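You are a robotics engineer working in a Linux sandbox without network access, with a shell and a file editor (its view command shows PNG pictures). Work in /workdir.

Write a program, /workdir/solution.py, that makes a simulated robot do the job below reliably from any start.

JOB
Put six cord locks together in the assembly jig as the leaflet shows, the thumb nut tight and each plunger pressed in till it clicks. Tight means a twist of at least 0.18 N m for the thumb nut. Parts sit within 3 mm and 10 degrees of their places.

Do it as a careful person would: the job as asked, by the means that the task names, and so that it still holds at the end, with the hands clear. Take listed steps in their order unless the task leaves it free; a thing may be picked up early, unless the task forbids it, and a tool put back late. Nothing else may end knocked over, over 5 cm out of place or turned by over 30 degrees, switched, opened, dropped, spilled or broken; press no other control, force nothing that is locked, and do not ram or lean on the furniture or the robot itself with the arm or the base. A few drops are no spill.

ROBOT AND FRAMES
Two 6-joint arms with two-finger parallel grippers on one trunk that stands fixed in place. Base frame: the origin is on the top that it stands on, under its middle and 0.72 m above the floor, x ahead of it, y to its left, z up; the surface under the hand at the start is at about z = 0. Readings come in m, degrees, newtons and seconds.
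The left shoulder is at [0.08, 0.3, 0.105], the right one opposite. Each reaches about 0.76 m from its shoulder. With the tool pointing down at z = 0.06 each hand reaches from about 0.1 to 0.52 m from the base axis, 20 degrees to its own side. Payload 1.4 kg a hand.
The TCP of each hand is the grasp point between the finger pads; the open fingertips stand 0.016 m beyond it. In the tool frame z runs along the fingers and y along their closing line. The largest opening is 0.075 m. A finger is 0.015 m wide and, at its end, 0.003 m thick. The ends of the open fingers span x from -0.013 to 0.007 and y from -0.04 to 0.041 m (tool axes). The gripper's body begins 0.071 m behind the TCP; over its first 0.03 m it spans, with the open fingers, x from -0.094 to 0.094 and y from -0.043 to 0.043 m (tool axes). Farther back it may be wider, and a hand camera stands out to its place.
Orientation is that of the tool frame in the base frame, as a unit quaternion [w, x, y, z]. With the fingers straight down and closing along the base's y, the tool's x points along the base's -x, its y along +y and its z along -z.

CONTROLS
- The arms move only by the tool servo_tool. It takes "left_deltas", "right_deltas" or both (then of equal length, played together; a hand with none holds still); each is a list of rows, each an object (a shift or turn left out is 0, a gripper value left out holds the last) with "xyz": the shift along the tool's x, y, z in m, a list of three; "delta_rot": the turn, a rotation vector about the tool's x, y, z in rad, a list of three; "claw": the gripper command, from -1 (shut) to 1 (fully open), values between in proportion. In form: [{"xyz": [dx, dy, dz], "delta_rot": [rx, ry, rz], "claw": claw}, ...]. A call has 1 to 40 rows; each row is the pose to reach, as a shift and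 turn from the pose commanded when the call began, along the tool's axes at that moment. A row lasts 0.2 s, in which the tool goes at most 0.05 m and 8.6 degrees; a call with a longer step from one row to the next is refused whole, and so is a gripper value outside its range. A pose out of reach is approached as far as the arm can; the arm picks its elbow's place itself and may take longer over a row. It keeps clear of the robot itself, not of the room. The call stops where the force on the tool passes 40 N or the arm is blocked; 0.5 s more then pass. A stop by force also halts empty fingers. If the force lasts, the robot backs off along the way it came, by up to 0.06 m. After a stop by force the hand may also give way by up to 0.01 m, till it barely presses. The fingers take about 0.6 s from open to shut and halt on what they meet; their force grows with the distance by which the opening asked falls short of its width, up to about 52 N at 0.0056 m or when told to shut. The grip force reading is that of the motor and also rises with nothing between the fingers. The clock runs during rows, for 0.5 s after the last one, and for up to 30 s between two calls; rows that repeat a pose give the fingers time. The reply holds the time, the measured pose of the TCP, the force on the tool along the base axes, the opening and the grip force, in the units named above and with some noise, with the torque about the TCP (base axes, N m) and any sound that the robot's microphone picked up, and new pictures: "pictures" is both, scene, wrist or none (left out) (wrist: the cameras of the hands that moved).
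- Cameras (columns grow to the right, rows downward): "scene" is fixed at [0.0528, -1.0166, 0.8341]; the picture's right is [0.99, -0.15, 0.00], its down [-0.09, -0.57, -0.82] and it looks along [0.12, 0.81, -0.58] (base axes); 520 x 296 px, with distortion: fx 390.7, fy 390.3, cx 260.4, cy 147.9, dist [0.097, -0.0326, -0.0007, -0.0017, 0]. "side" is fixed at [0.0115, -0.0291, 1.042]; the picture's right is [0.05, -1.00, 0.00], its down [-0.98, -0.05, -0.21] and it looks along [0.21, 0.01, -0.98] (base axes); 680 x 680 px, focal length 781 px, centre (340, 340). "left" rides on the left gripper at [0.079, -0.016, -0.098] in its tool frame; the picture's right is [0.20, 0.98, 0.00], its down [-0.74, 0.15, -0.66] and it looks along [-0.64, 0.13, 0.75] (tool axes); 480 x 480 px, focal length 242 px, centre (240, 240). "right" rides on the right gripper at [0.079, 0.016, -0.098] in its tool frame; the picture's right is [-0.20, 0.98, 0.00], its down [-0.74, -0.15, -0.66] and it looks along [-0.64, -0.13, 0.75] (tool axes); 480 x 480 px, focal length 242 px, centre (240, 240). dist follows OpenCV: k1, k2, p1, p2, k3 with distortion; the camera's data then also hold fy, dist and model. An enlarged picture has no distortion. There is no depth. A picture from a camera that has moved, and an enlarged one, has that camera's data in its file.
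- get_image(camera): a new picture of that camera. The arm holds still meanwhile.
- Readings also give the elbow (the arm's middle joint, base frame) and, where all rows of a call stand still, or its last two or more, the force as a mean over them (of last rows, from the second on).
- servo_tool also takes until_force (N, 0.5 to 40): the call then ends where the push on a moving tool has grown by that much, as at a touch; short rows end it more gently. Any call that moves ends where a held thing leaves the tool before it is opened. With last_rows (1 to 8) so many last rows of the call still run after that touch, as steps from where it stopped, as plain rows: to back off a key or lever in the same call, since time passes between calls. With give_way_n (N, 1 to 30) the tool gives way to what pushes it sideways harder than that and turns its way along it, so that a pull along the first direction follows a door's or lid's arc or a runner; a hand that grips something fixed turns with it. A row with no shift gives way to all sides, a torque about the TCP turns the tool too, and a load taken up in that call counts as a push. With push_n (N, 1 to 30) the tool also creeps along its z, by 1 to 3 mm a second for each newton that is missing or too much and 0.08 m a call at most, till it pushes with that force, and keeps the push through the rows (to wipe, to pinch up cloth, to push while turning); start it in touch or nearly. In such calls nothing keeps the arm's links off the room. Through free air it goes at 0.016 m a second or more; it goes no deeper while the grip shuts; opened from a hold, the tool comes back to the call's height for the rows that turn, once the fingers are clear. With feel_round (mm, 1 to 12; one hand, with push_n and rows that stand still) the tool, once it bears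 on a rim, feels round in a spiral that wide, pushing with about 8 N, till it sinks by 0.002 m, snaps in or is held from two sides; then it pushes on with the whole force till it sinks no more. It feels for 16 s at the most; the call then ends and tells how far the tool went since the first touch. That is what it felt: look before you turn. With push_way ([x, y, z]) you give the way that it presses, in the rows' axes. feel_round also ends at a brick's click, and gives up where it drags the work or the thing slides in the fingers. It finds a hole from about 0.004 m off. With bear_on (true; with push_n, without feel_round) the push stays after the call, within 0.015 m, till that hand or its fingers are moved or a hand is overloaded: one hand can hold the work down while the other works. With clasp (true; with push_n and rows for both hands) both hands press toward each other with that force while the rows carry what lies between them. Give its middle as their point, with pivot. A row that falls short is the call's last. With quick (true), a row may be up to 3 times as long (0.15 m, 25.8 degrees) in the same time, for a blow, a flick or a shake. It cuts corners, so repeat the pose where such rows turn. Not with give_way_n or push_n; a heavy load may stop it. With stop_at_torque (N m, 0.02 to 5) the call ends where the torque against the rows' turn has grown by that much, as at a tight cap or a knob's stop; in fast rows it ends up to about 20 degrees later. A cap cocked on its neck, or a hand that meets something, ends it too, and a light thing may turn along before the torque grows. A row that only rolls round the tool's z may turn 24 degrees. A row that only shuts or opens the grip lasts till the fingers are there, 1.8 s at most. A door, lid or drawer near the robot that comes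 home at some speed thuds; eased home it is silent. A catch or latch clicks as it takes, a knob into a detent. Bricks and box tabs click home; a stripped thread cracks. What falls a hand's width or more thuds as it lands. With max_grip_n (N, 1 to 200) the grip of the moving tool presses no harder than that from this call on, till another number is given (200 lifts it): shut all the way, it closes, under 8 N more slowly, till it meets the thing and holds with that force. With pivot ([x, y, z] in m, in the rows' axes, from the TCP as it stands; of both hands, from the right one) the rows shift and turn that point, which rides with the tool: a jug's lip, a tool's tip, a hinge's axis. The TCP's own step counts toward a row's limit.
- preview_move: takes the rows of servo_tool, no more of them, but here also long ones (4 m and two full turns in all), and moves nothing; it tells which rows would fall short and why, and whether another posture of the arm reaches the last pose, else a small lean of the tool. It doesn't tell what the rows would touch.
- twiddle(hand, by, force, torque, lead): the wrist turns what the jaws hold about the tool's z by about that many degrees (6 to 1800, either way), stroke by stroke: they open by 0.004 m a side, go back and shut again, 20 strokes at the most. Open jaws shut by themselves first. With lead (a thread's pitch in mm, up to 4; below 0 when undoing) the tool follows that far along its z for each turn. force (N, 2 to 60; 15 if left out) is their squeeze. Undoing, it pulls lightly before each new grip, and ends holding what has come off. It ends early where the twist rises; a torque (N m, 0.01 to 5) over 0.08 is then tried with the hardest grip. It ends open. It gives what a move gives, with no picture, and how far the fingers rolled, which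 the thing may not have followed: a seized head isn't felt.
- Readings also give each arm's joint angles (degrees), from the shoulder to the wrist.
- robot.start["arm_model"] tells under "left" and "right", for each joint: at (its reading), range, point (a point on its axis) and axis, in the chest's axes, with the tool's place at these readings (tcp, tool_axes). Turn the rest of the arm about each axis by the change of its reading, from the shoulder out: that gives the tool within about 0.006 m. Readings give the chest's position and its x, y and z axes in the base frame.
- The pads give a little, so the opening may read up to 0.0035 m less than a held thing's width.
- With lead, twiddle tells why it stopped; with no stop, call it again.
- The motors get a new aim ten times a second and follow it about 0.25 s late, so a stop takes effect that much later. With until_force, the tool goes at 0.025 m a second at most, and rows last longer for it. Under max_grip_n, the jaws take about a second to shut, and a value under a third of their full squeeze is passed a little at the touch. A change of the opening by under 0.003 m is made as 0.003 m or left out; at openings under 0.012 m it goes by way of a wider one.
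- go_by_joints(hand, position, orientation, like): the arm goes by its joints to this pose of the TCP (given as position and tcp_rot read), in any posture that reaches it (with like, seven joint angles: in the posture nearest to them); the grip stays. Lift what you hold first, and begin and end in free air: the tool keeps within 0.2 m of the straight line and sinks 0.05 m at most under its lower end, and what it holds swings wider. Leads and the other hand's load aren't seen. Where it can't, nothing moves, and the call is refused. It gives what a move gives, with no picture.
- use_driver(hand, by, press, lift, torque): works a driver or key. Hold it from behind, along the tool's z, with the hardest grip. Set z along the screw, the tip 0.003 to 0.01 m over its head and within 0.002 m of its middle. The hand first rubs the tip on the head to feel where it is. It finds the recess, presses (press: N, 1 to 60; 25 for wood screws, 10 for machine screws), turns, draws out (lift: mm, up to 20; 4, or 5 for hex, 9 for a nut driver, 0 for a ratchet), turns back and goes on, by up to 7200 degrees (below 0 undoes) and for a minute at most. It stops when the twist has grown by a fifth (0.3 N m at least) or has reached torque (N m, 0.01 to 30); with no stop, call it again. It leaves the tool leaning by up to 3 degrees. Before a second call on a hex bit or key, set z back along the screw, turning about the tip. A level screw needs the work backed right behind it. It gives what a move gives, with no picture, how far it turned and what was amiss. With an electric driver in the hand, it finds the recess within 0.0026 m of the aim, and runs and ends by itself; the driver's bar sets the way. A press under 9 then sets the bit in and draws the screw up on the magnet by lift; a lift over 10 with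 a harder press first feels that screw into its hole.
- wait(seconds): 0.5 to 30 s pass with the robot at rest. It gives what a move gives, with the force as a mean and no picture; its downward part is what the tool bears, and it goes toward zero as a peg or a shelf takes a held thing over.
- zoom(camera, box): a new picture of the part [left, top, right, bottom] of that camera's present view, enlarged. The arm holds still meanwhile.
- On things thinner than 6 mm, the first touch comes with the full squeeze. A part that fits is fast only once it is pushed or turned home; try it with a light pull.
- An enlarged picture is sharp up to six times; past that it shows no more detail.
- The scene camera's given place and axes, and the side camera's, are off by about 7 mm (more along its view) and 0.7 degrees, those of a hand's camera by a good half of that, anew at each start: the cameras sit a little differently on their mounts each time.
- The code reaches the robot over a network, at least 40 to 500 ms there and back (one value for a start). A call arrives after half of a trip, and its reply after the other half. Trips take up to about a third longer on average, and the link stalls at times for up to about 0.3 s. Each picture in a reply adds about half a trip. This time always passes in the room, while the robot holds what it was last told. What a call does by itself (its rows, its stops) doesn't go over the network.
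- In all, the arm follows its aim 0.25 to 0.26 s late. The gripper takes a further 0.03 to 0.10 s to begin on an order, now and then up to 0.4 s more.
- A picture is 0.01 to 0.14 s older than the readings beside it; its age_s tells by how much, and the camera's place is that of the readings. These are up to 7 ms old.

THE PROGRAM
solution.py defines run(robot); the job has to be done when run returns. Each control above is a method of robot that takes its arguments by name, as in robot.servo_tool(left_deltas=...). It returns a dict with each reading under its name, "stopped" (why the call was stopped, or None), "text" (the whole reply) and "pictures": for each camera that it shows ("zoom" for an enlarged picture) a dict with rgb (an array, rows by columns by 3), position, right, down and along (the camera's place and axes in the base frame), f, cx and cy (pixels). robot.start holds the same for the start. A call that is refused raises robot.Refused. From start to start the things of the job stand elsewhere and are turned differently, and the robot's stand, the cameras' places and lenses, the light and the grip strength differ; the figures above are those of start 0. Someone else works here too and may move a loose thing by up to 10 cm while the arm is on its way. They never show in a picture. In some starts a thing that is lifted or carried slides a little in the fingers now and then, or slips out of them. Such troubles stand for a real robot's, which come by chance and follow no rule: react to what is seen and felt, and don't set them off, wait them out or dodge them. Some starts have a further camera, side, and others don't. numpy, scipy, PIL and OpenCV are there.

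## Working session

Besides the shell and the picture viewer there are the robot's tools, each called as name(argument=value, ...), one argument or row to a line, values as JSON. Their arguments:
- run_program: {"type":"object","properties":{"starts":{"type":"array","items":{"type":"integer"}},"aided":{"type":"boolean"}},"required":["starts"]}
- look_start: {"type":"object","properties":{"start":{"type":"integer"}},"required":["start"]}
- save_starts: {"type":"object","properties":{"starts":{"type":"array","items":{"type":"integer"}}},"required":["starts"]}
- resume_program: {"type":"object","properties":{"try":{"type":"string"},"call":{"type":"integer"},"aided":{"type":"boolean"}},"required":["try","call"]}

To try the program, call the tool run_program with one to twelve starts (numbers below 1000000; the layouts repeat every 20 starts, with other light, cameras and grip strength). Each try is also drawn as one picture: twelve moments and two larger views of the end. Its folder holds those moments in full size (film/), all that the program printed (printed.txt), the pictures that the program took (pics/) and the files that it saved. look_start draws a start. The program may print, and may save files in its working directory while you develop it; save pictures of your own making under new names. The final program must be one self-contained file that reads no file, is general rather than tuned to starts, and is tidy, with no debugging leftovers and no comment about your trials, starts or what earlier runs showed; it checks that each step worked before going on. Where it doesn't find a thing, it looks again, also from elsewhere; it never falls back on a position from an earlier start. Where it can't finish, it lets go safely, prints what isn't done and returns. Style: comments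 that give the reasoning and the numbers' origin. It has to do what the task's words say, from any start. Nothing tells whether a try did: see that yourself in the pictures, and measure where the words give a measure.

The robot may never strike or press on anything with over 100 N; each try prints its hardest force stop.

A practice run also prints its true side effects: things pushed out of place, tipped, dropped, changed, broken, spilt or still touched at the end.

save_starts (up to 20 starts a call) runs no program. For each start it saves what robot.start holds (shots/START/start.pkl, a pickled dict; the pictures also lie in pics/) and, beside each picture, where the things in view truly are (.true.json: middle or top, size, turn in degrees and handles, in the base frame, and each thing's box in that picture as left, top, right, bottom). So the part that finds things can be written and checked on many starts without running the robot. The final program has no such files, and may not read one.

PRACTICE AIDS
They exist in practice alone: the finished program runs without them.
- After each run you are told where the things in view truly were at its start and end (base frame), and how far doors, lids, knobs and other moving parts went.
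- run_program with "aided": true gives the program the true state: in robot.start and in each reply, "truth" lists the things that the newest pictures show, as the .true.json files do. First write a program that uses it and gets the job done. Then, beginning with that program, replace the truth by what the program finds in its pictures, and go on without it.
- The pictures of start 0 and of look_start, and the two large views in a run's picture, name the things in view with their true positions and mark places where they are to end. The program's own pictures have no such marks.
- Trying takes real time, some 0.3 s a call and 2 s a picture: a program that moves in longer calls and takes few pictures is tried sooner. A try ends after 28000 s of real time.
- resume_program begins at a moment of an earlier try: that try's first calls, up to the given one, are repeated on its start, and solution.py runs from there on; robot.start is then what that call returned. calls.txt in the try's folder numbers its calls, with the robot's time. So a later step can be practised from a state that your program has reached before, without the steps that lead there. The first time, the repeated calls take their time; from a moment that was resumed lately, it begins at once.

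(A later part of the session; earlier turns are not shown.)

```bash
cd /workdir && cat src/g_shapes.py src/h_parts.py src/i_scene.py
```

```text
# ---------------------------------------------------------------------------------------------
# The parts' shapes, measured in enlarged pictures, and how they are laid over a picture
# ---------------------------------------------------------------------------------------------

def loop(half_x, half_y, corner, z, count=40):
    """A rectangle with round corners, anticlockwise and evenly spaced."""
    angles = (np.arange(80) + .5) * 4.5 * DEG
    rays = np.c_[np.cos(angles), np.sin(angles)]
    ring = np.sign(rays) * [half_x - corner, half_y - corner] + corner * rays
    way = np.cumsum(length(ring - np.roll(ring, 1, 0)))
    stops = np.arange(count) * way[-1] / count
    return np.c_[tuple(np.interp(stops, way, c, period=way[-1]) for c in ring.T) + ([z] * count,)]


def circle(radius, z, count=40):
    return loop(radius, radius, radius, z, count)


def turned_part(*profile):
    return np.vstack([circle(radius, z, 48) for radius, z in profile])


def cross_holes(radius, half_y, z):
    """The two mouths of a cord hole along y."""
    return [carry(shift([0, 0, z]) @ turn(X, way * 90 * DEG), circle(radius, half_y, 24))
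            for way in (1, -1)]


class Shape:
    def __init__(self, name, hulls, mouths):
        self.name = name
        self.hulls = hulls          # convex pieces, as points
        self.mouths = mouths        # rims of dark holes, anticlockwise from outside
        self.points = np.vstack(hulls)
        self.middle = (self.points.min(0) + self.points.max(0)) / 2

    def outlines(self, view, place):
        """Each piece's silhouette: the corners on the part and in the picture."""
        result = []
        for points in self.hulls:
            pixels = view.pixels(carry(place, points)).astype(np.float32)
            corners = cv2.convexHull(pixels, returnPoints=False)[:, 0]
            result.append((points[corners], pixels[corners]))
        return result

    def open_mouths(self, view, place):
        eye = carry(inverse(place), origin(view.camera))[0]
        return [rim for rim in self.mouths
                if unit(np.cross(rim[0] - rim.mean(0), rim[1] - rim[0])) @ unit(eye - rim[0]) > .3]

    def edges(self, view, place):
        """Points on the part that show as edges, their normals, and which are on its outline."""
        outlines, points, normals = self.outlines(view, place), [], []
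        for corners, pixels in outlines:
            way = np.cumsum(length(pixels - np.roll(pixels, 1, 0)))
            stops = np.arange(0, way[-1], max(way[-1] / 100, 3))
            local = np.c_[tuple(np.interp(stops, way, c, period=way[-1]) for c in corners.T)]
            seen = view.pixels(carry(place, local))
            along = unit(np.roll(seen, -1, 0) - np.roll(seen, 1, 0))
            bare = [all(other is pixels or cv2.pointPolygonTest(other, tuple(p), True) < -2
                        for _, other in outlines) for p in seen]
            points.append(local[bare])
            normals.append(np.c_[along[:, 1], -along[:, 0]][bare])
        outer = sum(map(len, points))
        for rim in self.open_mouths(view, place):
            world = carry(place, rim)
            points.append(rim)
            normals.append(view.normals(world, np.roll(world, -1, 0) - np.roll(world, 1, 0)))
        return np.vstack(points), np.vstack(normals), np.arange(sum(map(len, points))) < outer


class Plate(Shape):
    def edges(self, view, place):
        """Only the rims of its top that hide their own wall are clean edges."""
        rims = [self.points[self.points[:, 2] == 0]] + [mouth[::-1] for mouth in self.mouths]
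        tangents = np.vstack([np.roll(rim, -1, 0) - np.roll(rim, 1, 0) for rim in rims])
        points = np.vstack(rims)
        world = carry(place, points)
        normals = view.normals(world, tangents @ place[:3, :3].T)
        clean = ((view.pixels(world - 3 * place[:3, 2]) - view.pixels(world)) * normals).sum(1) < .1
        return points[clean], normals[clean], np.ones(clean.sum(), bool)


def ball_shape():
    """From the ball's middle: a 22 mm sphere with a flat foot, two flats and the socket's collar."""
    sphere = turned_part(*[(11 * np.cos(a), 11 * np.sin(a)) for a in np.linspace(-1.14, .87, 19)])
    sphere[:, 1] = np.clip(sphere[:, 1], -9, 9)
    return Shape('ball', [sphere, turned_part((7.2, 8.3), (7.2, 9.9), (6.7, COLLAR))],
                 [loop(5.25, 4.15, 2, COLLAR)] + cross_holes(3.1, 9, 1))


COLLAR = 10.4       # the socket's mouth above the ball's middle
STEM, PLUNGER_LENGTH = 13.5, 21.2
POCKETS = np.array([-105, -73, -41, 41, 73, 105])   # along the jig and the bar, from the stud
TRAY_POCKETS = np.arange(-90, 91, 36)
FOOT_DROP = 10      # the ball's foot below its middle
SEAT = 19           # a seated ball's middle above the bench
BAR_HEIGHT = 11
POST_TOP, BAR_TOP, PIN_TIP, STUD_TIP = 27, 30, 35.2, 43.6   # above the bench
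PINS = np.array([-128, 128])

BALL = ball_shape()
PLUNGER = Shape('plunger',      # from the end of its stem
                [np.vstack([loop(4.97, 3.88, 1.9, z, 60) for z in (0, STEM)]),
                 turned_part((6.35, STEM), (6.35, 19.6), (4.9, 20.5), (1, PLUNGER_LENGTH))], [])
HEAD = Shape("plunger's head", PLUNGER.hulls[1:], [])
SPRING = Shape('spring', [turned_part((3.5, -5), (3.5, 5))], [])
NUT = Shape('thumb nut',        # from the face of its hub
            [turned_part((8, 0), (8, 6)), turned_part((13, 6), (13, 15.3), (12.3, 16))],
            [circle(3, 16)])
BAR = Plate('keeper bar',       # from the middle of its top
            [np.vstack([loop(18, 138, .1, z, 312) for z in (0, -BAR_HEIGHT)])],
            [circle(8.5, 0, 24) + y * Y for y in POCKETS] + [circle(3.3, 0, 12) + y * Y for y in (0, *PINS)])
# The leaflet's order, and where along the jig the parts of each kind go.
PLACES = {BALL: POCKETS, BAR: [0], NUT: [0], SPRING: POCKETS, PLUNGER: POCKETS}
# ---------------------------------------------------------------------------------------------
# Telling parts apart in a close-up, and finding how they lie
# ---------------------------------------------------------------------------------------------

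SHRINK = 3      # silhouettes are compared at a third of the picture's size
UNSEEN = (.4, 0, 0)     # cues that count neither for a part nor against it
COIL = np.vstack([circle(*ring, 100) for ring in zip(*grid([2.8, 3.1, 3.35], np.linspace(-4.7, 4.7, 36)))])


def orientations(yaw_step, yaw_range, *rests):
    yaws = turn(Z, np.arange(0, yaw_range, yaw_step) * DEG)
    return [yaw @ turn(Y, tilt * DEG) @ turn(Z, spin * DEG) for tilt, spin in rests for yaw in yaws]


# The ways in which each part can lie, as tilt and spin about its own axis. A ball stops anywhere.
WAYS_TO_LIE = {
    BALL: orientations(15, 180, (0, 0), (180, 0))
    + orientations(24, 360, *itertools.product((60, 90, 120, 150), (0, 45, 90, 135))),
    PLUNGER: orientations(12, 360, (84, 0), (79, 90)) + orientations(20, 180, (0, 0), (180, 0)),
    SPRING: orientations(1, 1, (0, 0)) + orientations(6, 180, (90, 0)),
    NUT: orientations(1, 1, (0, 0), (180, 0)) + orientations(15, 360, (50, 0), (90, 0))}


def shrunk(image):
    return cv2.resize(image.astype(np.float32), None, fx=1 / SHRINK, fy=1 / SHRINK,
                      interpolation=cv2.INTER_AREA)


def cues(view, shape, point):
    """What the silhouettes are compared with. The first layer is near 1 where the picture looks like
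    this kind of part. For a spring the others give the way the wire runs, else the dark holes."""
    red, blue, light = view.tints(1.5)
    body, clear = ramp(red - blue, .5, .7), view.open_part(.3) > 0
    if shape is SPRING:     # steel takes on any colour, but its wire makes a fine pattern
        scale = view.scale(point)
        sharp = view.tints(.12 * scale)[2]
        fine = sharp - smooth(sharp, .3 * scale)
        grey = ramp(smooth(red - blue / 3, .3 * scale), .02, .08)
        over_bar = ramp(smooth(blueness(view), 2 * scale), .05, .2) * ramp(smooth(light, .3 * scale), -1, -.6)
        body = (ramp(smooth(np.minimum(abs(fine), .06), .22 * scale), .015, .03) * (1 - body)
                * np.maximum(grey, over_bar))
        down, right = np.gradient(fine)
        grain = (right + 1j * down) ** 2
        strength = body / (smooth(abs(grain), .25 * scale) + 1e-9)
        layers = [body] + [strength * smooth(part, .25 * scale) for part in (grain.real, grain.imag)]
    else:
        if shape is not NUT:
            body = ramp(blue - np.maximum(red, 0) / 2, .08, .18) * ramp(blue - red, .85, .7)
            body = np.maximum(body, ramp(light, -1.3, -1.8))
        usual = np.percentile(np.r_[light[(body > .5) & clear], -1], 60)
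        gaps = cv2.morphologyEx(body, cv2.MORPH_CLOSE, np.ones((int(7 * view.scale(point)) | 1,) * 2)) - body
        layers = [body, np.maximum(ramp(light - usual, -.4, -.9), gaps), 0 * body]
    return shrunk(np.where(clear[..., None], np.dstack(layers), UNSEEN))


def stencil(view, shape, place):
    """The weights that score the cues for a part in this pose, and the corner of their box."""
    outlines = [pixels for _, pixels in shape.outlines(view, place)]
    width = int(1.5 * view.scale(origin(place)) / SHRINK + .5)
    corner = np.floor(np.vstack(outlines).min(0) / SHRINK) - width
    size = (np.ceil(np.vstack(outlines).max(0) / SHRINK) + width + 1 - corner).astype(int)[::-1]

    def filled(polygons):
        layer = np.zeros(size * SHRINK, np.uint8)
        for polygon in polygons:
            cv2.fillConvexPoly(layer, (polygon - corner * SHRINK).round().astype(np.int32), 1)
        return shrunk(layer)

    body = filled(outlines)
    band = cv2.dilate(body, disc(width)) - body
    if shape is SPRING:
        wire = carry(place, COIL)
        order = np.argsort(-length(wire - origin(view.camera)))     # near turns hide far ones
        normals = view.normals(wire, np.cross(place[:3, 2], wire - origin(place))) @ [1, 1j]
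        columns, rows = ((view.pixels(wire) + .5) / SHRINK - corner).astype(int)[order].T
        grain = np.zeros(size, complex)
        grain[rows, columns] = normals[order] ** 2
        weights = np.dstack([abs(grain), grain.real, grain.imag]) * [.4, .7, .7] / abs(grain).sum()
    else:
        holes = filled([view.pixels(carry(place, rim)) for rim in shape.open_mouths(view, place)])
        weights = np.dstack([body - holes, 2 * holes - body * (shape is BALL), 0 * body]) / body.sum()
    weights[..., 0] -= band / band.sum() * (.4 if shape is SPRING else .7)
    return weights.astype(np.float32), corner


def along_sight(view, shape, place, expected, doubt):
    """A picture tells no depth. This puts a part on its line of sight where its middle is nearest
    to the expected one; the doubt about that is so many times greater sideways than in height."""
    middle = carry(place, shape.middle)[0]
    sight = unit(middle - origin(view.camera))
    weighted = sight * [1, 1, doubt ** 2]
    return shift(sight * (weighted @ (expected - middle)) / (weighted @ sight)) @ place


def match(view, shape, places, reach, doubt):
    """Slides each pose's silhouette over the picture, by so many mm at most.
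    Returns (score, pose), best first; a good match scores about 0.8."""
    point, found = carry(places[0], shape.middle)[0], []
    layers, steps = cues(view, shape, point), int(reach * view.scale(point) / SHRINK)
    for place in places:
        weights, corner = stencil(view, shape, place)
        window = cv2.warpAffine(layers, np.c_[np.eye(2), steps - corner],
                                np.add(weights.shape[1::-1], 2 * steps), borderValue=UNSEEN)
        _, score, _, at = cv2.minMaxLoc(cv2.matchTemplate(window, weights, cv2.TM_CCORR))
        middle = carry(place, shape.middle)[0]
        slide = view.camera[:3, :2] @ np.subtract(at, steps) * SHRINK / view.scale(middle)
        found.append((score, along_sight(view, shape, shift(slide) @ place, middle, doubt)))
        if found[0][0] < .15:   # nothing of the kind is there, however it lies
            break
    return sorted(found, key=lambda entry: -entry[0])


def refine(view, shape, place, spread, doubt, axes=np.eye(3)):
    """Moves a pose till the part's edges lie on the picture's. The spread tells how far it may
    turn about the axes (degrees). Returns the share of edges that fit, and the pose."""
    middle = carry(place, shape.middle)[0]
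    pivot, scale = pose(axes, middle), view.scale(middle)
    local, sight = inverse(pivot) @ place, unit(middle - origin(view.camera))
    weighted = sight * [1, 1, doubt ** 2]
    sideways = np.eye(3) - np.outer(sight, weighted) / (weighted @ sight) * (shape is not BAR)

    def changed(six):
        return shift(sideways @ six[3:]) @ pivot @ nudge(six * [1, 1, 1, 0, 0, 0]) @ local

    red, blue, light = view.tints(1)
    outside = np.hypot(red, blue - .4) + light / 2      # rises from navy to all that lies around
    if shape is NUT:
        outside = blue - red
    elif shape is BAR:
        outside = (view.rgb[..., 0].astype(np.float32) - view.rgb[..., 2]) / 200
    clear, change = view.open_part(.8), np.zeros(6)
    for reach in np.geomspace(max(1.2 * scale, 8), max(.3 * scale, 2), 5):
        points, normals, outer = shape.edges(view, place)
        pixels = view.pixels(carry(place, points))
        offsets, rise = steepest_rise(outside, pixels, normals, reach)
        offsets += .15 * scale * (shape is not BAR)     # a round part's rim mirrors what is behind it
        if not outer.all():     # nothing brighter than the face around a hole is to draw its rim
            face = np.median(sample(light, pixels + .8 * scale * normals)[~outer])
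            inner = steepest_rise(np.exp(np.minimum(light - face, .1)), pixels, normals, reach)
            offsets, rise = np.where(outer, (offsets, rise), inner)
        seen, shown = pixels + offsets[:, None] * normals, sample(clear, pixels) == 1
        good = shown & (rise > .02)

        def misfits(six):
            pixels = view.pixels(carry(changed(six), points))
            return ((pixels - seen) * normals).sum(1)[good] / (reach / 3)

        change = solve(misfits, change, np.zeros(6), np.r_[np.multiply(spread, DEG), 5, 5, 5])
        place = changed(change)
    return (abs(misfits(change)) < 2).sum() / max(shown.sum(), 30), place


def laid_down(shape, turns, point, floor):
    """The part in these orientations with its middle over the point, resting on that floor."""
    lowest = (turns[:, 2, :3] @ shape.points.T).min(1)
    return shift(np.c_[point[:2] - carry(turns, shape.middle)[:, 0, :2], floor - lowest]) @ turns


def settled(view, shape, place, doubt):
    """Refines the pose of a part that rests on something level."""
    if shape is SPRING:     # it has no clean outline
        return .7, place
    if shape is BALL:
        share, place = refine(view, shape, place, [10, 10, 20], doubt)
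        up = max((place[:3, 2], place[:3, 1], -place[:3, 1]), key=lambda axis: axis[2])
        if up[2] < np.cos(10 * DEG):
            return share, place
        # It stands on its foot or lies on a flat.
        place = turn(unit(np.cross(up, Z)), np.arccos(min(up[2], 1)), origin(place)) @ place
    return refine(view, shape, place, [.01, .01, .01 if shape is NUT else 20], doubt)


def recognise(view, point, floor, shapes, reach):
    """The shape and pose of the part that lies near a point, or None."""
    found = [(score, shape, place) for shape in shapes for score, place
             in match(view, shape, laid_down(shape, np.array(WAYS_TO_LIE[shape]), point, floor), reach, 30)]
    found.sort(key=lambda entry: -entry[0])
    best, best_score = None, 0
    for score, shape, place in found[:12]:
        if score > max(.6, found[0][0] - .05):      # other things score 0.5 at most
            share, place = settled(view, shape, place, 30)
            if score + share / 2 > best_score:
                best, best_score = (shape, place), score + share / 2
    return best
# ---------------------------------------------------------------------------------------------
# What stands where, and how much room an arm has
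# ---------------------------------------------------------------------------------------------

MAST = np.vstack([beads([0, 0, 0], [0, 0, 40], 54), beads([0, 0, 100], [0, 0, 600], 24)])
SURELY_CLEAR = 18       # of the robot itself, in the scale of body_room
TUBE_HEIGHT = 74        # the sample tubes are 66 mm high, and nothing else near them is higher
LEAFLET_LEAN = .35      # mm back for each mm up; the stands lean a little more than that


def solid(place, half_x, half_y, corner, top):
    """An upright block with round corners, as one row of numbers."""
    return np.r_[origin(place)[:2], yaw_of(place), half_x, half_y, corner, top]


def beside(solids, points):
    """The level distance from each point to each block; negative inside."""
    return level_distance(np.atleast_2d(solids).T, points[..., :1], points[..., 1:2])


def level_distance(blocks, x, y):
    middle_x, middle_y, yaw, half_x, half_y, corner, _ = blocks
    dx, dy = x - middle_x, y - middle_y
    u = abs(dx * np.cos(yaw) + dy * np.sin(yaw)) - half_x + corner
    v = abs(dy * np.cos(yaw) - dx * np.sin(yaw)) - half_y + corner
    return np.hypot(np.maximum(u, 0), np.maximum(v, 0)) + np.minimum(np.maximum(u, v), 0) - corner


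def solid_around(points):
    (x, y), size, angle = cv2.minAreaRect(points[:, :2].astype(np.float32))
    half = np.array(size) / 2
    blocks = [solid(flat(x, y, angle * DEG), *half, share * half.min(), points[:, 2].max())
              for share in (1, .5, 0)]
    return next(block for block in blocks if beside(block, points).max() < .8)


def distance_field(occupied):
    """For each cell of 2 mm, how far it is outside the occupied cells (negative inside)."""
    out, within = (cv2.distanceTransform(m.astype(np.uint8), cv2.DIST_L2, 5) for m in (~occupied, occupied))
    return np.clip(2 * (out - within), -99, 99)


class Part:
    def __init__(self, shape, place):
        self.shape, self.place = shape, place
        self.fitted = False     # sits where the leaflet wants it
        self.failures = 0

    @property
    def place(self):
        return self._place

    @place.setter
    def place(self, place):
        self._place, self.middle = place, carry(place, self.shape.middle)[0]
        self.solids = [solid_around(carry(place, hull)) for hull in self.shape.hulls]


class Scene:
    def __init__(self, fixtures):
        self.fixtures, self.parts = fixtures, []
        self.tubes = self.walls = None

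    @property
    def jig(self):
        return self.fixtures['jig']

    def solids(self, without=()):
        """The jig with its tabs, posts, pins and stud, the trays, the arms' plates, the parts."""
        rows = [solid(self.fixtures[name], width / 2, long / 2, 0, top)
                for name, (width, long, top) in FIXTURES.items()]
        on_jig = [(0, 10, 10, 10, POST_TOP), (0, 3, 3, 3, STUD_TIP)]
        for end in (-1, 1):
            on_jig += [(128 * end, 6.5, 6.5, 6.5, POST_TOP), (128 * end, 3, 3, 3, PIN_TIP),
                       (150 * end, 12, 10, 0, 5), (150 * end, 5, 5, 5, 8)]
            rows.append(solid(flat(60, 300 * end, 0), 35, 101, 0, 5))
        rows += [solid(self.jig @ shift(y * Y), *rest) for y, *rest in on_jig]
        return np.array(rows + [s for part in self.parts if part not in without for s in part.solids])

    def floor(self, point):
        """The height of what a loose part would rest on there."""
        for name, places, depth in (('jig', POCKETS, SEAT - FOOT_DROP), ('ball tray', TRAY_POCKETS, 5)):
            if length(carry(self.fixtures[name], np.outer(places, Y))[:, :2] - point[:2]).min() < 9:
                return depth
        solids = self.solids([part for part in self.parts if part.shape is not BAR])
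        return solids[beside(solids, point) < 0, 6].max(initial=0)

    def map_tall_things(self, views):
        """What hides the mat from every view, at the bench and 50 mm above it, is that high."""
        points = map_points(2, 0)
        unknown = (beside(self.solids(), points).min(-1) > 2) & (points[..., 0] > 60)
        feet, heads = ((unknown & (least_unlike_mat(views, points + z * Z) > .1)).astype(np.uint8)
                       for z in (2, 50))
        # Wide patches that run off the far side of the map are the leaflets' stands and the wall.
        wide = cv2.morphologyEx(feet, cv2.MORPH_OPEN, np.ones((17, 17)))
        _, labels = cv2.connectedComponents(wide)
        walls = np.isin(labels, labels[:, -1][labels[:, -1] > 0])
        self.walls = distance_field(walls)
        heads &= cv2.dilate(feet & (self.walls > 4), disc(8)) & (self.walls > 4)
        self.tubes = distance_field(cv2.morphologyEx(heads, cv2.MORPH_OPEN, disc(6)) > 0)

    def off_tall_things(self, points):
        cells = (points[..., :2] - MAP_CORNER) / 2
        return sample(np.minimum(self.tubes, self.walls), np.clip(cells, 0, MAP_SIZE / 2 - 1))

    def free_spots(self, solids, feet):
        """A dozen well separated places with the most bare bench around them, in easy reach."""
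        points = map_points(10, 0).reshape(-1, 3)
        out = np.min([length(points - foot) for foot in feet], 0)
        points = points[(out > 170) & (out < 420) & (points[:, 0] > 110) & (abs(points[:, 1]) < 420)]
        free = np.min([beside(solids, points).min(1), self.off_tall_things(points) - 30,
                       length(points) - 100], 0)
        spots = []
        while len(spots) < 12 and free.max() > 18:
            spots.append(points[free.argmax()])
            free[length(points - spots[-1]) < 85] = 0
        return np.array(spots)

    def room(self, balls, solids):
        """How far each set of balls stays off everything. Heights are surer than level places,
        and touching a top does no harm, so a gap above something counts threefold."""
        x, y, z, radius = balls.reshape(-1, 4).T.astype(np.float32, order='C')
        low = z - radius

        def off(field, x):
            cells = (np.stack([x, y], -1) - MAP_CORNER) / 2
            return sample(field, cells, cv2.BORDER_REPLICATE) - radius - 4

        tubes = np.maximum(off(self.tubes, x), low - TUBE_HEIGHT)
        gaps = np.minimum(np.minimum(tubes, off(self.walls, x - LEAFLET_LEAN * z)),
                          6 * (low - radius / 6))
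        near = np.flatnonzero(low < solids[:, 6].max() + 5)
        blocks = solids.astype(np.float32)[:, :, None]
        span = np.hypot(blocks[:, 3], blocks[:, 4]) + 15 + radius[near]
        block, ball = np.nonzero((low[near] < blocks[:, 6] + 5) & (abs(x[near] - blocks[:, 0]) < span)
                                 & (abs(y[near] - blocks[:, 1]) < span))
        blocks, ball = blocks[block, :, 0].T, near[ball]
        level, above = level_distance(blocks, x[ball], y[ball]), z[ball] - blocks[6]
        gap = np.hypot(np.maximum(level, 0), np.maximum(above, 0)) + np.minimum(np.maximum(level, above), 0)
        np.minimum.at(gaps, ball, np.maximum(gap - radius[ball], 3 * (above - radius[ball])))
        return np.minimum(gaps.reshape(balls.shape[:-1]).min(-1), 15)


def least_unlike_mat(views, points):
    """For each point, the least that any view's colour there differs from the mat's; 1 if unseen."""
    least = np.ones(points.shape[:-1], np.float32)
    for view in views:
        near = length(points - origin(view.camera)) < 420
        red, blue, _ = view.tints()
        likeness = np.maximum(1 - np.hypot(red, blue), .1) * view.open_part(3)
        least[near] = np.minimum(least[near], 1 - sample(likeness, view.pixels(points[near])))
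    return least


def arm_balls(arm, joints):
    """The palm, the camera's stalk, the wrist with the forearm, and the upper arm with its foot."""
    links = [arm.foot @ link for link in link_poses(joints)]
    tool = links[5] @ TOOL_AT_ZERO
    return (moved(tool, np.vstack([palm(), [-20, 0, -20, 30]])), moved(tool, camera_stalk(arm.side)),
            np.concatenate([moved(links[3], WRIST), moved(links[2], FOREARM)], -2),
            np.concatenate([moved(links[0], UPPER_ARM[:2]), moved(links[1], UPPER_ARM[2:])], -2))


def body_room(arm, joints):
    """Room to the robot itself. preview_move shows that the robot keeps its palm up to 50 mm off
    its upper arm and 20 mm off the mast; the gaps are scaled so that 10 is mostly enough."""
    hand, camera, forearm, upper_arm = arm_balls(arm, joints)
    other = np.vstack(arm_balls(arm, PARKED * arm.mirror)) * [1, -1, 1, 1]
    moving = np.concatenate([hand[..., ::2, :], camera[..., -1:, :], forearm], -2)
    room = np.min([(separation(hand, upper_arm) - 10) / 4, separation(camera, upper_arm) + 3,
                   separation(moving, MAST) / 2.5, separation(moving, other[::2]) - 25], 0)
    for refused in arm.refused:
        room[(room <= SURELY_CLEAR) & (abs(joints - refused).max(-1) < 12 * DEG)] = 0
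    return room
```

```bash
cd /workdir && cat src/j_plan.py src/k_bench.py
```

```text
# ---------------------------------------------------------------------------------------------
# Planning: ways, viewpoints, grasps
# ---------------------------------------------------------------------------------------------

NO_LOAD = np.zeros((0, 4))


def arm_room(scene, solids, arm, joints, gap, load=NO_LOAD):
    """The room that the whole arm and its load have in each posture; -99 where it is out of reach."""
    room = np.full(len(joints), -99.)
    possible = joint_room(joints) > 2 * DEG
    if possible.any():
        joints = joints[possible]
        hand = np.vstack([fingers(gap), palm(), camera_stalk(arm.side), load])
        balls = np.concatenate([moved(arm.tool_at(joints), hand), arm_balls(arm, joints)[2]], -2)
        room[possible] = np.minimum(scene.room(balls, solids), 2 * body_room(arm, joints) - 10)
    return room


def plan_way(scene, solids, arm, goal, gap, load=NO_LOAD):
    """The lowest clear way to a posture: up by the shoulder, across, and down again.
    What is carried low doesn't bounce far if it slips."""
    start, ways = np.clip(arm.joints, LOWEST + 2.1 * DEG, HIGHEST - 2.1 * DEG), []
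    enough = min(10, arm_room(scene, solids, arm, np.array([start, goal]), gap, load).min() - 1)
    drawn_in = np.r_[(start[0] + goal[0]) / 2, PARKED[1:5], (start[5] + goal[5]) / 2]
    for detour, lift in itertools.product(([], [drawn_in], [PARKED * arm.mirror]), (0, 3, 6, 10, 15, 22)):
        rise = np.eye(6)[1] * -lift * DEG
        stops = [start] + ([start + rise] + detour + [goal + rise] if lift else detour) + [goal]
        way = np.vstack([joint_steps(a, b) for a, b in zip(stops, stops[1:])])
        fine = np.linspace(way[:-1], way[1:], 4, endpoint=False).reshape(-1, 6)
        room = arm_room(scene, solids, arm, fine, gap, load).min()
        if room < enough:
            ways.append((room, way))
        elif arm.allows(way):
            return way
    for room, way in sorted(ways, key=lambda entry: -entry[0]):
        if room > 2 and arm.allows(way):
            return way
    raise Trouble(f'the {arm.hand} arm has no clear way')


def sight_cost(scene, cameras, point, steep):
    """How poor a view of a point is: far, slanting, or with things between."""
    rays = origin(cameras) - point
    slant = np.arccos(unit(rays)[:, 2]) / DEG
    cost = length(rays) / 30 + np.maximum(slant - 15, 0) / 5 + steep * slant / 3
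    line = point + unit(rays)[:, None] * np.r_[0:30:3, 30:100:8][:, None]
    solids = scene.solids()
    solids = solids[beside(solids, point) > 0]
    line = np.concatenate([line, np.ones(line.shape[:-1] + (1,))], -1)
    return cost + 8 * ramp(scene.room(line, solids), 6, -2)


def plan_look(scene, arms, point, steep):
    """The arm and posture for a close, steep and open view of a point."""
    yaw, lean, ahead, below = grid(np.arange(0, 360, 20) * DEG, np.array([0, 15, 30]) * DEG,
                                   [45, 0], [62, 85, 112])
    choices = []
    for arm in arms:
        outward = unit(np.cross(point - origin(arm.foot), Z))
        tools = (shift(point) @ turn(outward, lean) @ turn(Z, yaw) @ TOOL_DOWN
                 @ shift(-np.c_[ahead, 0 * ahead, below]))
        joints = arm.joints_for(tools)
        cost = sight_cost(scene, tools @ arm.mount(), point, steep) + abs(joints - arm.joints).max(1)
        choices += [(c, arm, j) for c, j in zip(cost, joints) if joint_room(j) > 3 * DEG]
    solids = scene.solids()
    for _, arm, joints in sorted(choices, key=lambda choice: choice[0]):
        if arm_room(scene, solids, arm, joints[None], WIDEST)[0] >= 10:
            return arm, joints
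    raise Trouble('no hand gets a view there')


HOVER = 22          # a hand comes straight down, and leaves straight up, by this much
LEAST_SPARE = 5     # open fingers stand at least this much wider than the part
REGRASP = 6         # what setting a part down on the way costs, in the units of hand_cost


class Grips:
    """Every way to pinch a part: the tool's pose in the part's frame, the width, how poor it is."""

    def __init__(self, shape, rests, *pinches):
        self.rests = rests      # how it may be set down on the way, upright first
        tools, costs = [], []
        for frames, pitches, offsets, depth, cost in pinches:
            # The fingers close along a frame's y and reach past its origin by the depth.
            index, pitch, flip, offset = grid(range(len(frames)), pitches, [0, np.pi], offsets)
            tools.append(np.array(frames)[index] @ turn(Y, pitch * DEG) @ turn(Z, flip) @ TOOL_DOWN
                         @ shift(np.outer(-offset, X) + (depth - TIP) * Z))
            costs.append(cost + abs(offset - offsets[0]) / 6)
        self.tools, self.costs = np.vstack(tools), np.concatenate(costs)
        self.widths = np.ptp(self.tools[:, :3, 1] @ shape.points.T, axis=1).round()


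def spun(height, *spins):
    return [flat(0, 0, spin * DEG, height) for spin in spins]


ALL_ROUND, ALL_SPINS = range(0, 360, 3), range(0, 180, 15)
UPRIGHT, END_TO_END = np.eye(4), turn(X, 90 * DEG)
GRIPS = {
    BALL: Grips(BALL, [UPRIGHT, *turn(X, [90 * DEG, -90 * DEG])],
                (spun(0, 0), range(-24, 25, 3), [0, -3, 3], 0, 0),      # by its flats
                (spun(0, 0), ALL_ROUND, [0, -3, 3], 3, 0),
                (spun(0, 45, 68, 90, 112, 135), ALL_ROUND, [0, -3, 3], 3.5, 2),
                ([END_TO_END], range(0, 360, 15), [0], 4, 2)),
    PLUNGER: Grips(PLUNGER, [UPRIGHT, *turn(Y, [84 * DEG, -84 * DEG]), *turn(X, [79 * DEG, -79 * DEG])],
                   (spun(16.7, 0, 90), ALL_ROUND, [0, -3.5, 3.5], 3, 0),    # by its head
                   (spun(16.7, 30, 60, 120, 150), [0], [0], 3, 2),
                   ([shift(10.6 * Z) @ END_TO_END], range(0, 360, 15), [0], 3, 4)),
    SPRING: Grips(SPRING, [UPRIGHT, *turn(Y, [90 * DEG, -90 * DEG])],
                  (spun(3.2, *ALL_SPINS), range(-30, 31, 6), [2, -2], 1.8, 0),
                  (spun(3, 0) + spun(0, 0), ALL_ROUND, [0, -4.5, 4.5], 1.6, 1),
                  ([END_TO_END], range(0, 360, 15), [0], 2, 4)),
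    NUT: Grips(NUT, [UPRIGHT, *turn(Y, [90 * DEG, -90 * DEG])],
               (spun(11, *ALL_SPINS), range(-24, 25, 6), [0], 4, 0),
               (spun(11, 0, 90), ALL_ROUND, [0], 4, 1)),
    BAR: Grips(BAR, [UPRIGHT], *[([flat(0, y, 90 * DEG, -4)], range(-24, 25, 6), [0], 3.5, abs(y) / 8)
                                 for y in range(-45, 46, 15)])}

# One pick and one release. 'last' tells that the release is the part's place in the jig.
Move = namedtuple('Move', 'cost arm grip width release last')


def headroom(tools):
    """How far the hand could sink before the fingertips are 1.2 mm, or its body 5 mm, off the bench."""
    balls = np.vstack([fingers(20), palm(), camera_stalk(1), camera_stalk(-1)])
    return (tools[:, 2, :3] @ balls[:, :3].T - 7 / 6 * balls[:, 3]).min(1) + tools[:, 2, 3] - 1


def hand_cost(scene, solids, arm, tools, widths):
    """How awkward it is to pick or release in these poses; infinite where it can't be done."""
    costs = np.full(len(tools), np.inf)
    down = np.flatnonzero(tools[:, 2, 2] < -.5)
    down = down[headroom(tools[down]) > -.5]
    for width in np.unique(widths[down]):
        some = down[widths[down] == width]
        joints = arm.joints_for(tools[some])
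        slack = np.minimum(joint_room(joints), joint_room(arm.joints_for(shift(HOVER * Z) @ tools[some])))
        some, joints, slack = (values[slack > 3 * DEG] for values in (some, joints, slack))
        room = np.minimum(arm_room(scene, solids, arm, joints, width + LEAST_SPARE),
                          scene.room(moved(tools[some], fingers(width)), solids) + 1)
        costs[some] = np.where(room > .5, 12 / np.maximum(room, .5) + 10 * DEG / slack, np.inf)
    return costs


def gentle_releases(shape, rest, grips):
    """How to set a part down at the origin with each grip: its pose when let go, and the cost.
    Where the hand would meet the bench, the part is left leaning a little, or a little above it."""
    leans = np.array([0, -5, 5, -10, 10, -15, 15])
    places, costs = [], []
    for lean in leans:
        turns = pose((rest @ grips @ turn(Y, lean * DEG) @ inverse(grips))[:, :3, :3])
        place = laid_down(shape, turns, np.zeros(3), .3)
        drop = np.maximum(.5 - headroom(place @ grips), 0)
        places.append(shift(np.outer(drop, Z)) @ place)
        costs.append((lean / 7) ** 2 + (drop / 1.5) ** 2 + 100 * abs((rest @ grips)[:, 2, 1]) ** 2)
    best = np.argmin(costs, 0), np.arange(len(grips))
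    return np.array(places)[best], np.array(costs)[best]


class Transfer:
    """Plans how one part gets to its place, if need be by way of free spots on the bench."""

    def __init__(self, scene, arms, part, goals, luck):
        self.scene, self.arms, self.part, self.luck = scene, arms, part, luck
        self.solids, self.grips = scene.solids([part]), GRIPS[part.shape]
        self.spots = scene.free_spots(self.solids, [origin(arm.foot) for arm in arms])
        self.endings = {arm: self.best_endings(arm, goals) for arm in arms}

    def cost(self, arm, places, chosen):
        tools = places @ self.grips.tools[chosen]
        costs = hand_cost(self.scene, self.solids, arm, tools, self.grips.widths[chosen])
        # After failures the choice is shaken up, so that the same thing isn't tried for ever.
        return costs + 1 + tools[:, 2, 2] + self.part.failures * self.luck.random(len(costs))

    def best_endings(self, arm, goals):
        """For each grip, the best of the goals (pairs of pose and cost) and what it costs."""
        shape, slant = self.part.shape, 180 - tilt_of(self.grips.tools) / DEG
        costs = np.full((len(goals), len(slant)), np.inf)
        for row, (goal, cost) in zip(costs, goals):
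            # Closing across the jig, the camera looks along it and sees both its long rims.
            askew = abs(self.grips.tools[:, :3, 1] @ goal[:3, :3].T @ self.scene.jig[:3, 1])
            chosen = np.flatnonzero((slant < (1 if shape is NUT else 25))
                                    & (askew < (.3 if shape in (NUT, SPRING) else 2)))
            row[chosen] = cost + self.cost(arm, goal, chosen) + (slant / 6 + 3 * askew)[chosen]
        return np.array([goal for goal, _ in goals])[costs.argmin(0)], costs.min(0)

    def direct_moves(self, place):
        grips = self.grips
        for arm, (goals, endings) in self.endings.items():
            chosen = np.flatnonzero(np.isfinite(endings))
            costs = self.cost(arm, place, chosen) + grips.costs[chosen] + endings[chosen]
            if np.isfinite(costs).any():
                k = chosen[costs.argmin()]
                yield Move(costs.min(), arm, grips.tools[k], grips.widths[k], goals[k], True)

    def staging_moves(self, place, rests):
        """Moves that set the part down elsewhere, each with the pose it will come to rest in."""
        grips, shape = self.grips, self.part.shape
        spot, yaw = grid(range(len(self.spots)), np.arange(0, 360, 30) * DEG)
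        stages = flat(*self.spots[spot, :2].T, yaw)
        for arm in self.arms:
            picks = self.cost(arm, place, slice(None)) + grips.costs
            chosen = np.flatnonzero(np.isfinite(picks))
            for rest in rests if len(chosen) else ():
                releases, costs = gentle_releases(shape, rest, grips.tools[chosen])
                costs += picks[chosen]
                for k in [k for k in np.argsort(costs)[:4] if costs[k] < 30]:
                    totals = (costs[k] + self.cost(arm, stages @ releases[k], np.full(len(stages), chosen[k]))
                              + length(origin(stages) - origin(place)) / 400)
                    for n in np.flatnonzero(np.isfinite(totals)):
                        yield (Move(totals[n] + REGRASP, arm, grips.tools[chosen[k]], grips.widths[chosen[k]],
                                    stages[n] @ releases[k], False),
                               stages[n] @ laid_down(shape, rest[None], np.zeros(3), 0)[0])

    def first_moves(self, place, stops):
        """Moves that begin a way with so many stops, each with the cost of the whole way."""
        if stops == 0:
            return list(self.direct_moves(place))
        options = self.staging_moves(place, self.grips.rests[:1] if stops == 1 else self.grips.rests)
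        moves, tried = [], []
        for move, resting in sorted(options, key=lambda option: option[0].cost):
            if not any(np.allclose(resting, other, atol=.6) for other in tried):
                tried.append(resting)
                if onward := [later.cost for later in self.first_moves(resting, stops - 1)]:
                    moves.append(move._replace(cost=move.cost + min(onward)))
            if len(moves) == 4 or len(tried) == 40 // stops:
                break
        return moves

    def plan(self):
        moves = []
        for stops in range(3):
            moves += self.first_moves(self.part.place, stops)
            if any(move.cost < 16 * (stops + 1) for move in moves):
                break
        if not moves:
            raise Trouble(f'no hand can get at the {self.part.shape.name}')
        return min(moves, key=lambda move: move.cost)
# ---------------------------------------------------------------------------------------------
# Looking round the bench
# ---------------------------------------------------------------------------------------------

# Postures of the left arm (the right one mirrors them) from which its half of the bench is seen
# from several sides. In them and between them it stays 95 mm above the bench and off the stands.
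SURVEY = np.array([
    [8, -30, 38, -14, 20, -60], [-42, -10, 34, -6, 28, -74], [-4, -24, 36, -8, 26, -80],
    [-10, 22, 4, -24, 36, -90], [-42, 20, 0, -10, 42, -106], [-56, 40, -38, -6, 8, -52],
    [-74, -2, 24, -8, 10, -54], [-68, -27, 27, -14, 4, 100], [-18, -22, 38, -14, -20, 62],
    [4, -12, 40, -44, -42, 108], [-58, -4, 22, -26, -18, 94], [-34, 38, -38, -6, -8, 110],
    [2, 24, -6, -10, -40, 88], [12, 18, -2, -14, -14, 80]]) * DEG


def find_bar(views):
    blue = top_view(views, map(blueness, views), 2, BAR_HEIGHT)
    score, *place = best_rectangle(blue, 1 - blue, 2, *np.ptp(BAR.points, axis=0)[:2])
    if score < .2:
        raise Trouble("the keeper bar isn't to be seen")
    return flat(*place, BAR_HEIGHT)


class Bench:
    """The two arms and what they know of the bench. One arm works while the other is parked."""

    def __init__(self, robot):
        self.robot = robot
        self.arms = [Arm(robot, hand) for hand in SIDE]
        self.calibration = self.scene = None
        self.stains = np.zeros(MAP_SIZE[::-1], bool)    # patches that turned out to be no part

    def make_way_for(self, arm):
        for other in self.arms:
            if other is not arm:
                self.park(other)

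    def travel(self, arm, joints, gap=None, load=NO_LOAD, without=()):
        self.make_way_for(arm)
        arm.follow(plan_way(self.scene, self.scene.solids(without), arm, joints, arm.gap, load), gap)

    def park(self, arm):
        parked = PARKED * arm.mirror
        if abs(arm.joints - parked).max() > 4 * DEG:
            arm.follow(plan_way(self.scene, self.scene.solids(), arm, parked, arm.gap)
                       if self.scene else joint_steps(arm.joints, parked))

    def survey(self, fingertips=None):
        """Pictures of the whole bench. Close-ups of the fingertips go into a dict, if one is given."""
        views = []
        for arm in self.arms:
            self.make_way_for(None)
            for count, joints in enumerate(SURVEY * arm.mirror):
                arm.follow(joint_steps(arm.joints, joints), WIDEST, pictures='wrist')
                views.append(View(arm, arm.reply['pictures'][arm.hand]))
                if fingertips is not None and count % 2:
                    for side, mark in TIP_MARKS.items():
                        column, row = (views[-1].pixels(carry(views[-1].tool, mark))[0] - 40).round()
                        box = [int(edge) for edge in (column, row, column + 80, row + 80)]
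                        fingertips.setdefault((arm, side), []).append(arm.view(box))
            arm.follow(joint_steps(arm.joints, PARKED * arm.mirror))
        return views

    def get_bearings(self):
        fingertips = {}
        views = self.survey(fingertips)
        self.calibration = Calibration(self.arms, views, fingertips)
        self.calibration.fit()
        scene = Scene(self.calibration.fixtures)
        scene.parts.append(Part(BAR, find_bar(views)))
        scene.map_tall_things(views)
        self.scene = scene
        self.search(views, origin(self.arms[1].tool))

    def look(self, point, steep=False):
        """A close-up of a point; a steep one sees the bottom of a socket."""
        for arm in self.arms:
            camera = arm.tool @ arm.mount()
            x, y, z = carry(inverse(camera), point)[0]
            in_picture = abs(x) < .8 * z and -.8 * z < y < -.28 * z     # clear above the fingers
            if in_picture and sight_cost(self.scene, camera[None], point, steep)[0] < 10:
                return arm.close_up(point, 46)
        arm, joints = plan_look(self.scene, self.arms, point, steep)
        self.travel(arm, joints, WIDEST)
        return arm.close_up(point, 46)

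    def missing(self):
        return [shape for shape, places in PLACES.items()
                if sum(part.shape is shape for part in self.scene.parts) < len(places)]

    def inspect(self, point, reach=12):
        """Looks closely for a missing part near a point, notes it, and tells whether it was there."""
        scene, floor = self.scene, self.scene.floor(point)
        try:
            view = self.look(np.r_[point[:2], floor + 7])
        except Trouble:
            return False
        found = recognise(view, point, floor, WAYS_TO_LIE, reach)
        if found and scene.floor(Part(*found).middle) != floor:
            point = Part(*found).middle
            found = recognise(view, point, scene.floor(point), found[:1], reach)
        note('inspect', point, floor, found and (found[0].name, Part(*found).middle, tilt_of(found[1]) // DEG), view=(view, *(found or (None, None))))
        if found and found[0] in self.missing():
            part = Part(*found)
            if all(length((part.middle - other.middle)[:2]) > 6
                   for other in scene.parts if other.shape is part.shape):
                scene.parts.append(part)
                return True
        return False

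    def inspect_all(self, spots):
        for spot in spots:
            if self.missing():
                self.inspect(spot)

    def unexplained(self, marked):
        """Points in the marked patches (a 1 mm map) that no known thing accounts for."""
        points, left = map_points(1, 0)[marked], np.zeros(marked.shape, np.uint8)
        left[marked] = beside(self.scene.solids(), points).min(1) > 2.5
        depth = smooth(cv2.distanceTransform(left, cv2.DIST_L2, 5), 1)
        return map_points(1, 0)[(depth > 1.3) & (depth == cv2.dilate(depth, disc(9)))]

    def inspect_patches(self, marked, at):
        """Goes from patch to patch, one arm's side first, as long as parts are missing."""
        marked = marked & ~self.stains
        while self.missing() and len(spots := self.unexplained(marked)):
            at = min(spots, key=lambda spot: length(spot - at) + 300 * (spot[1] * at[1] < 0))
            apart = length(map_points(1, 0) - at)
            marked &= apart > 8
            if not self.inspect(at, 10):
                self.stains |= apart < 10

    def search(self, views, near):
        """Finds what is missing, the likeliest places first. Steel doesn't show from afar on the
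        trays and the jig, or right beside them, so they are looked over from close by."""
        scene, points = self.scene, map_points(1, 4)
        unlike = least_unlike_mat(views, points) * (length(points) > 58) * (points[..., 0] > 10)
        scene.parts = [part for part in scene.parts if part.fitted or part.shape is BAR
                       or unlike[length(points - part.middle * [1, 1, 0]) < 6].max(initial=0) > .06]
        if BAR in self.missing():
            scene.parts.append(Part(BAR, find_bar(views)))
        unlike[unlike > .95] = 0
        aside = scene.off_tall_things(points)
        self.inspect_patches((unlike > .085) & (aside > 20), near)
        self.inspect_all(carry(scene.fixtures['ball tray'], np.outer(TRAY_POCKETS, Y)))
        self.inspect_all(carry(scene.jig, [[0, -150, 0], [0, 150, 0]]))
        self.inspect_patches((unlike > .07) & (aside > 3), near)
        spots = map_points(20, 0).reshape(-1, 3)
        spots = spots[beside(scene.solids([p for p in scene.parts if p.shape is not BAR]), spots).min(1) < 12]
        self.inspect_all(sorted(spots, key=lambda spot: length(spot - near)))

    def find_again(self, part):
        """Looks for a part that was set down or lost: where it should be, then everywhere."""
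        self.scene.parts.remove(part)
        if part.shape is BAR or not self.inspect(part.middle, 14):
            self.search(self.survey(), part.middle)
        if part.shape not in self.missing():
            self.scene.parts[-1].failures = part.failures
```

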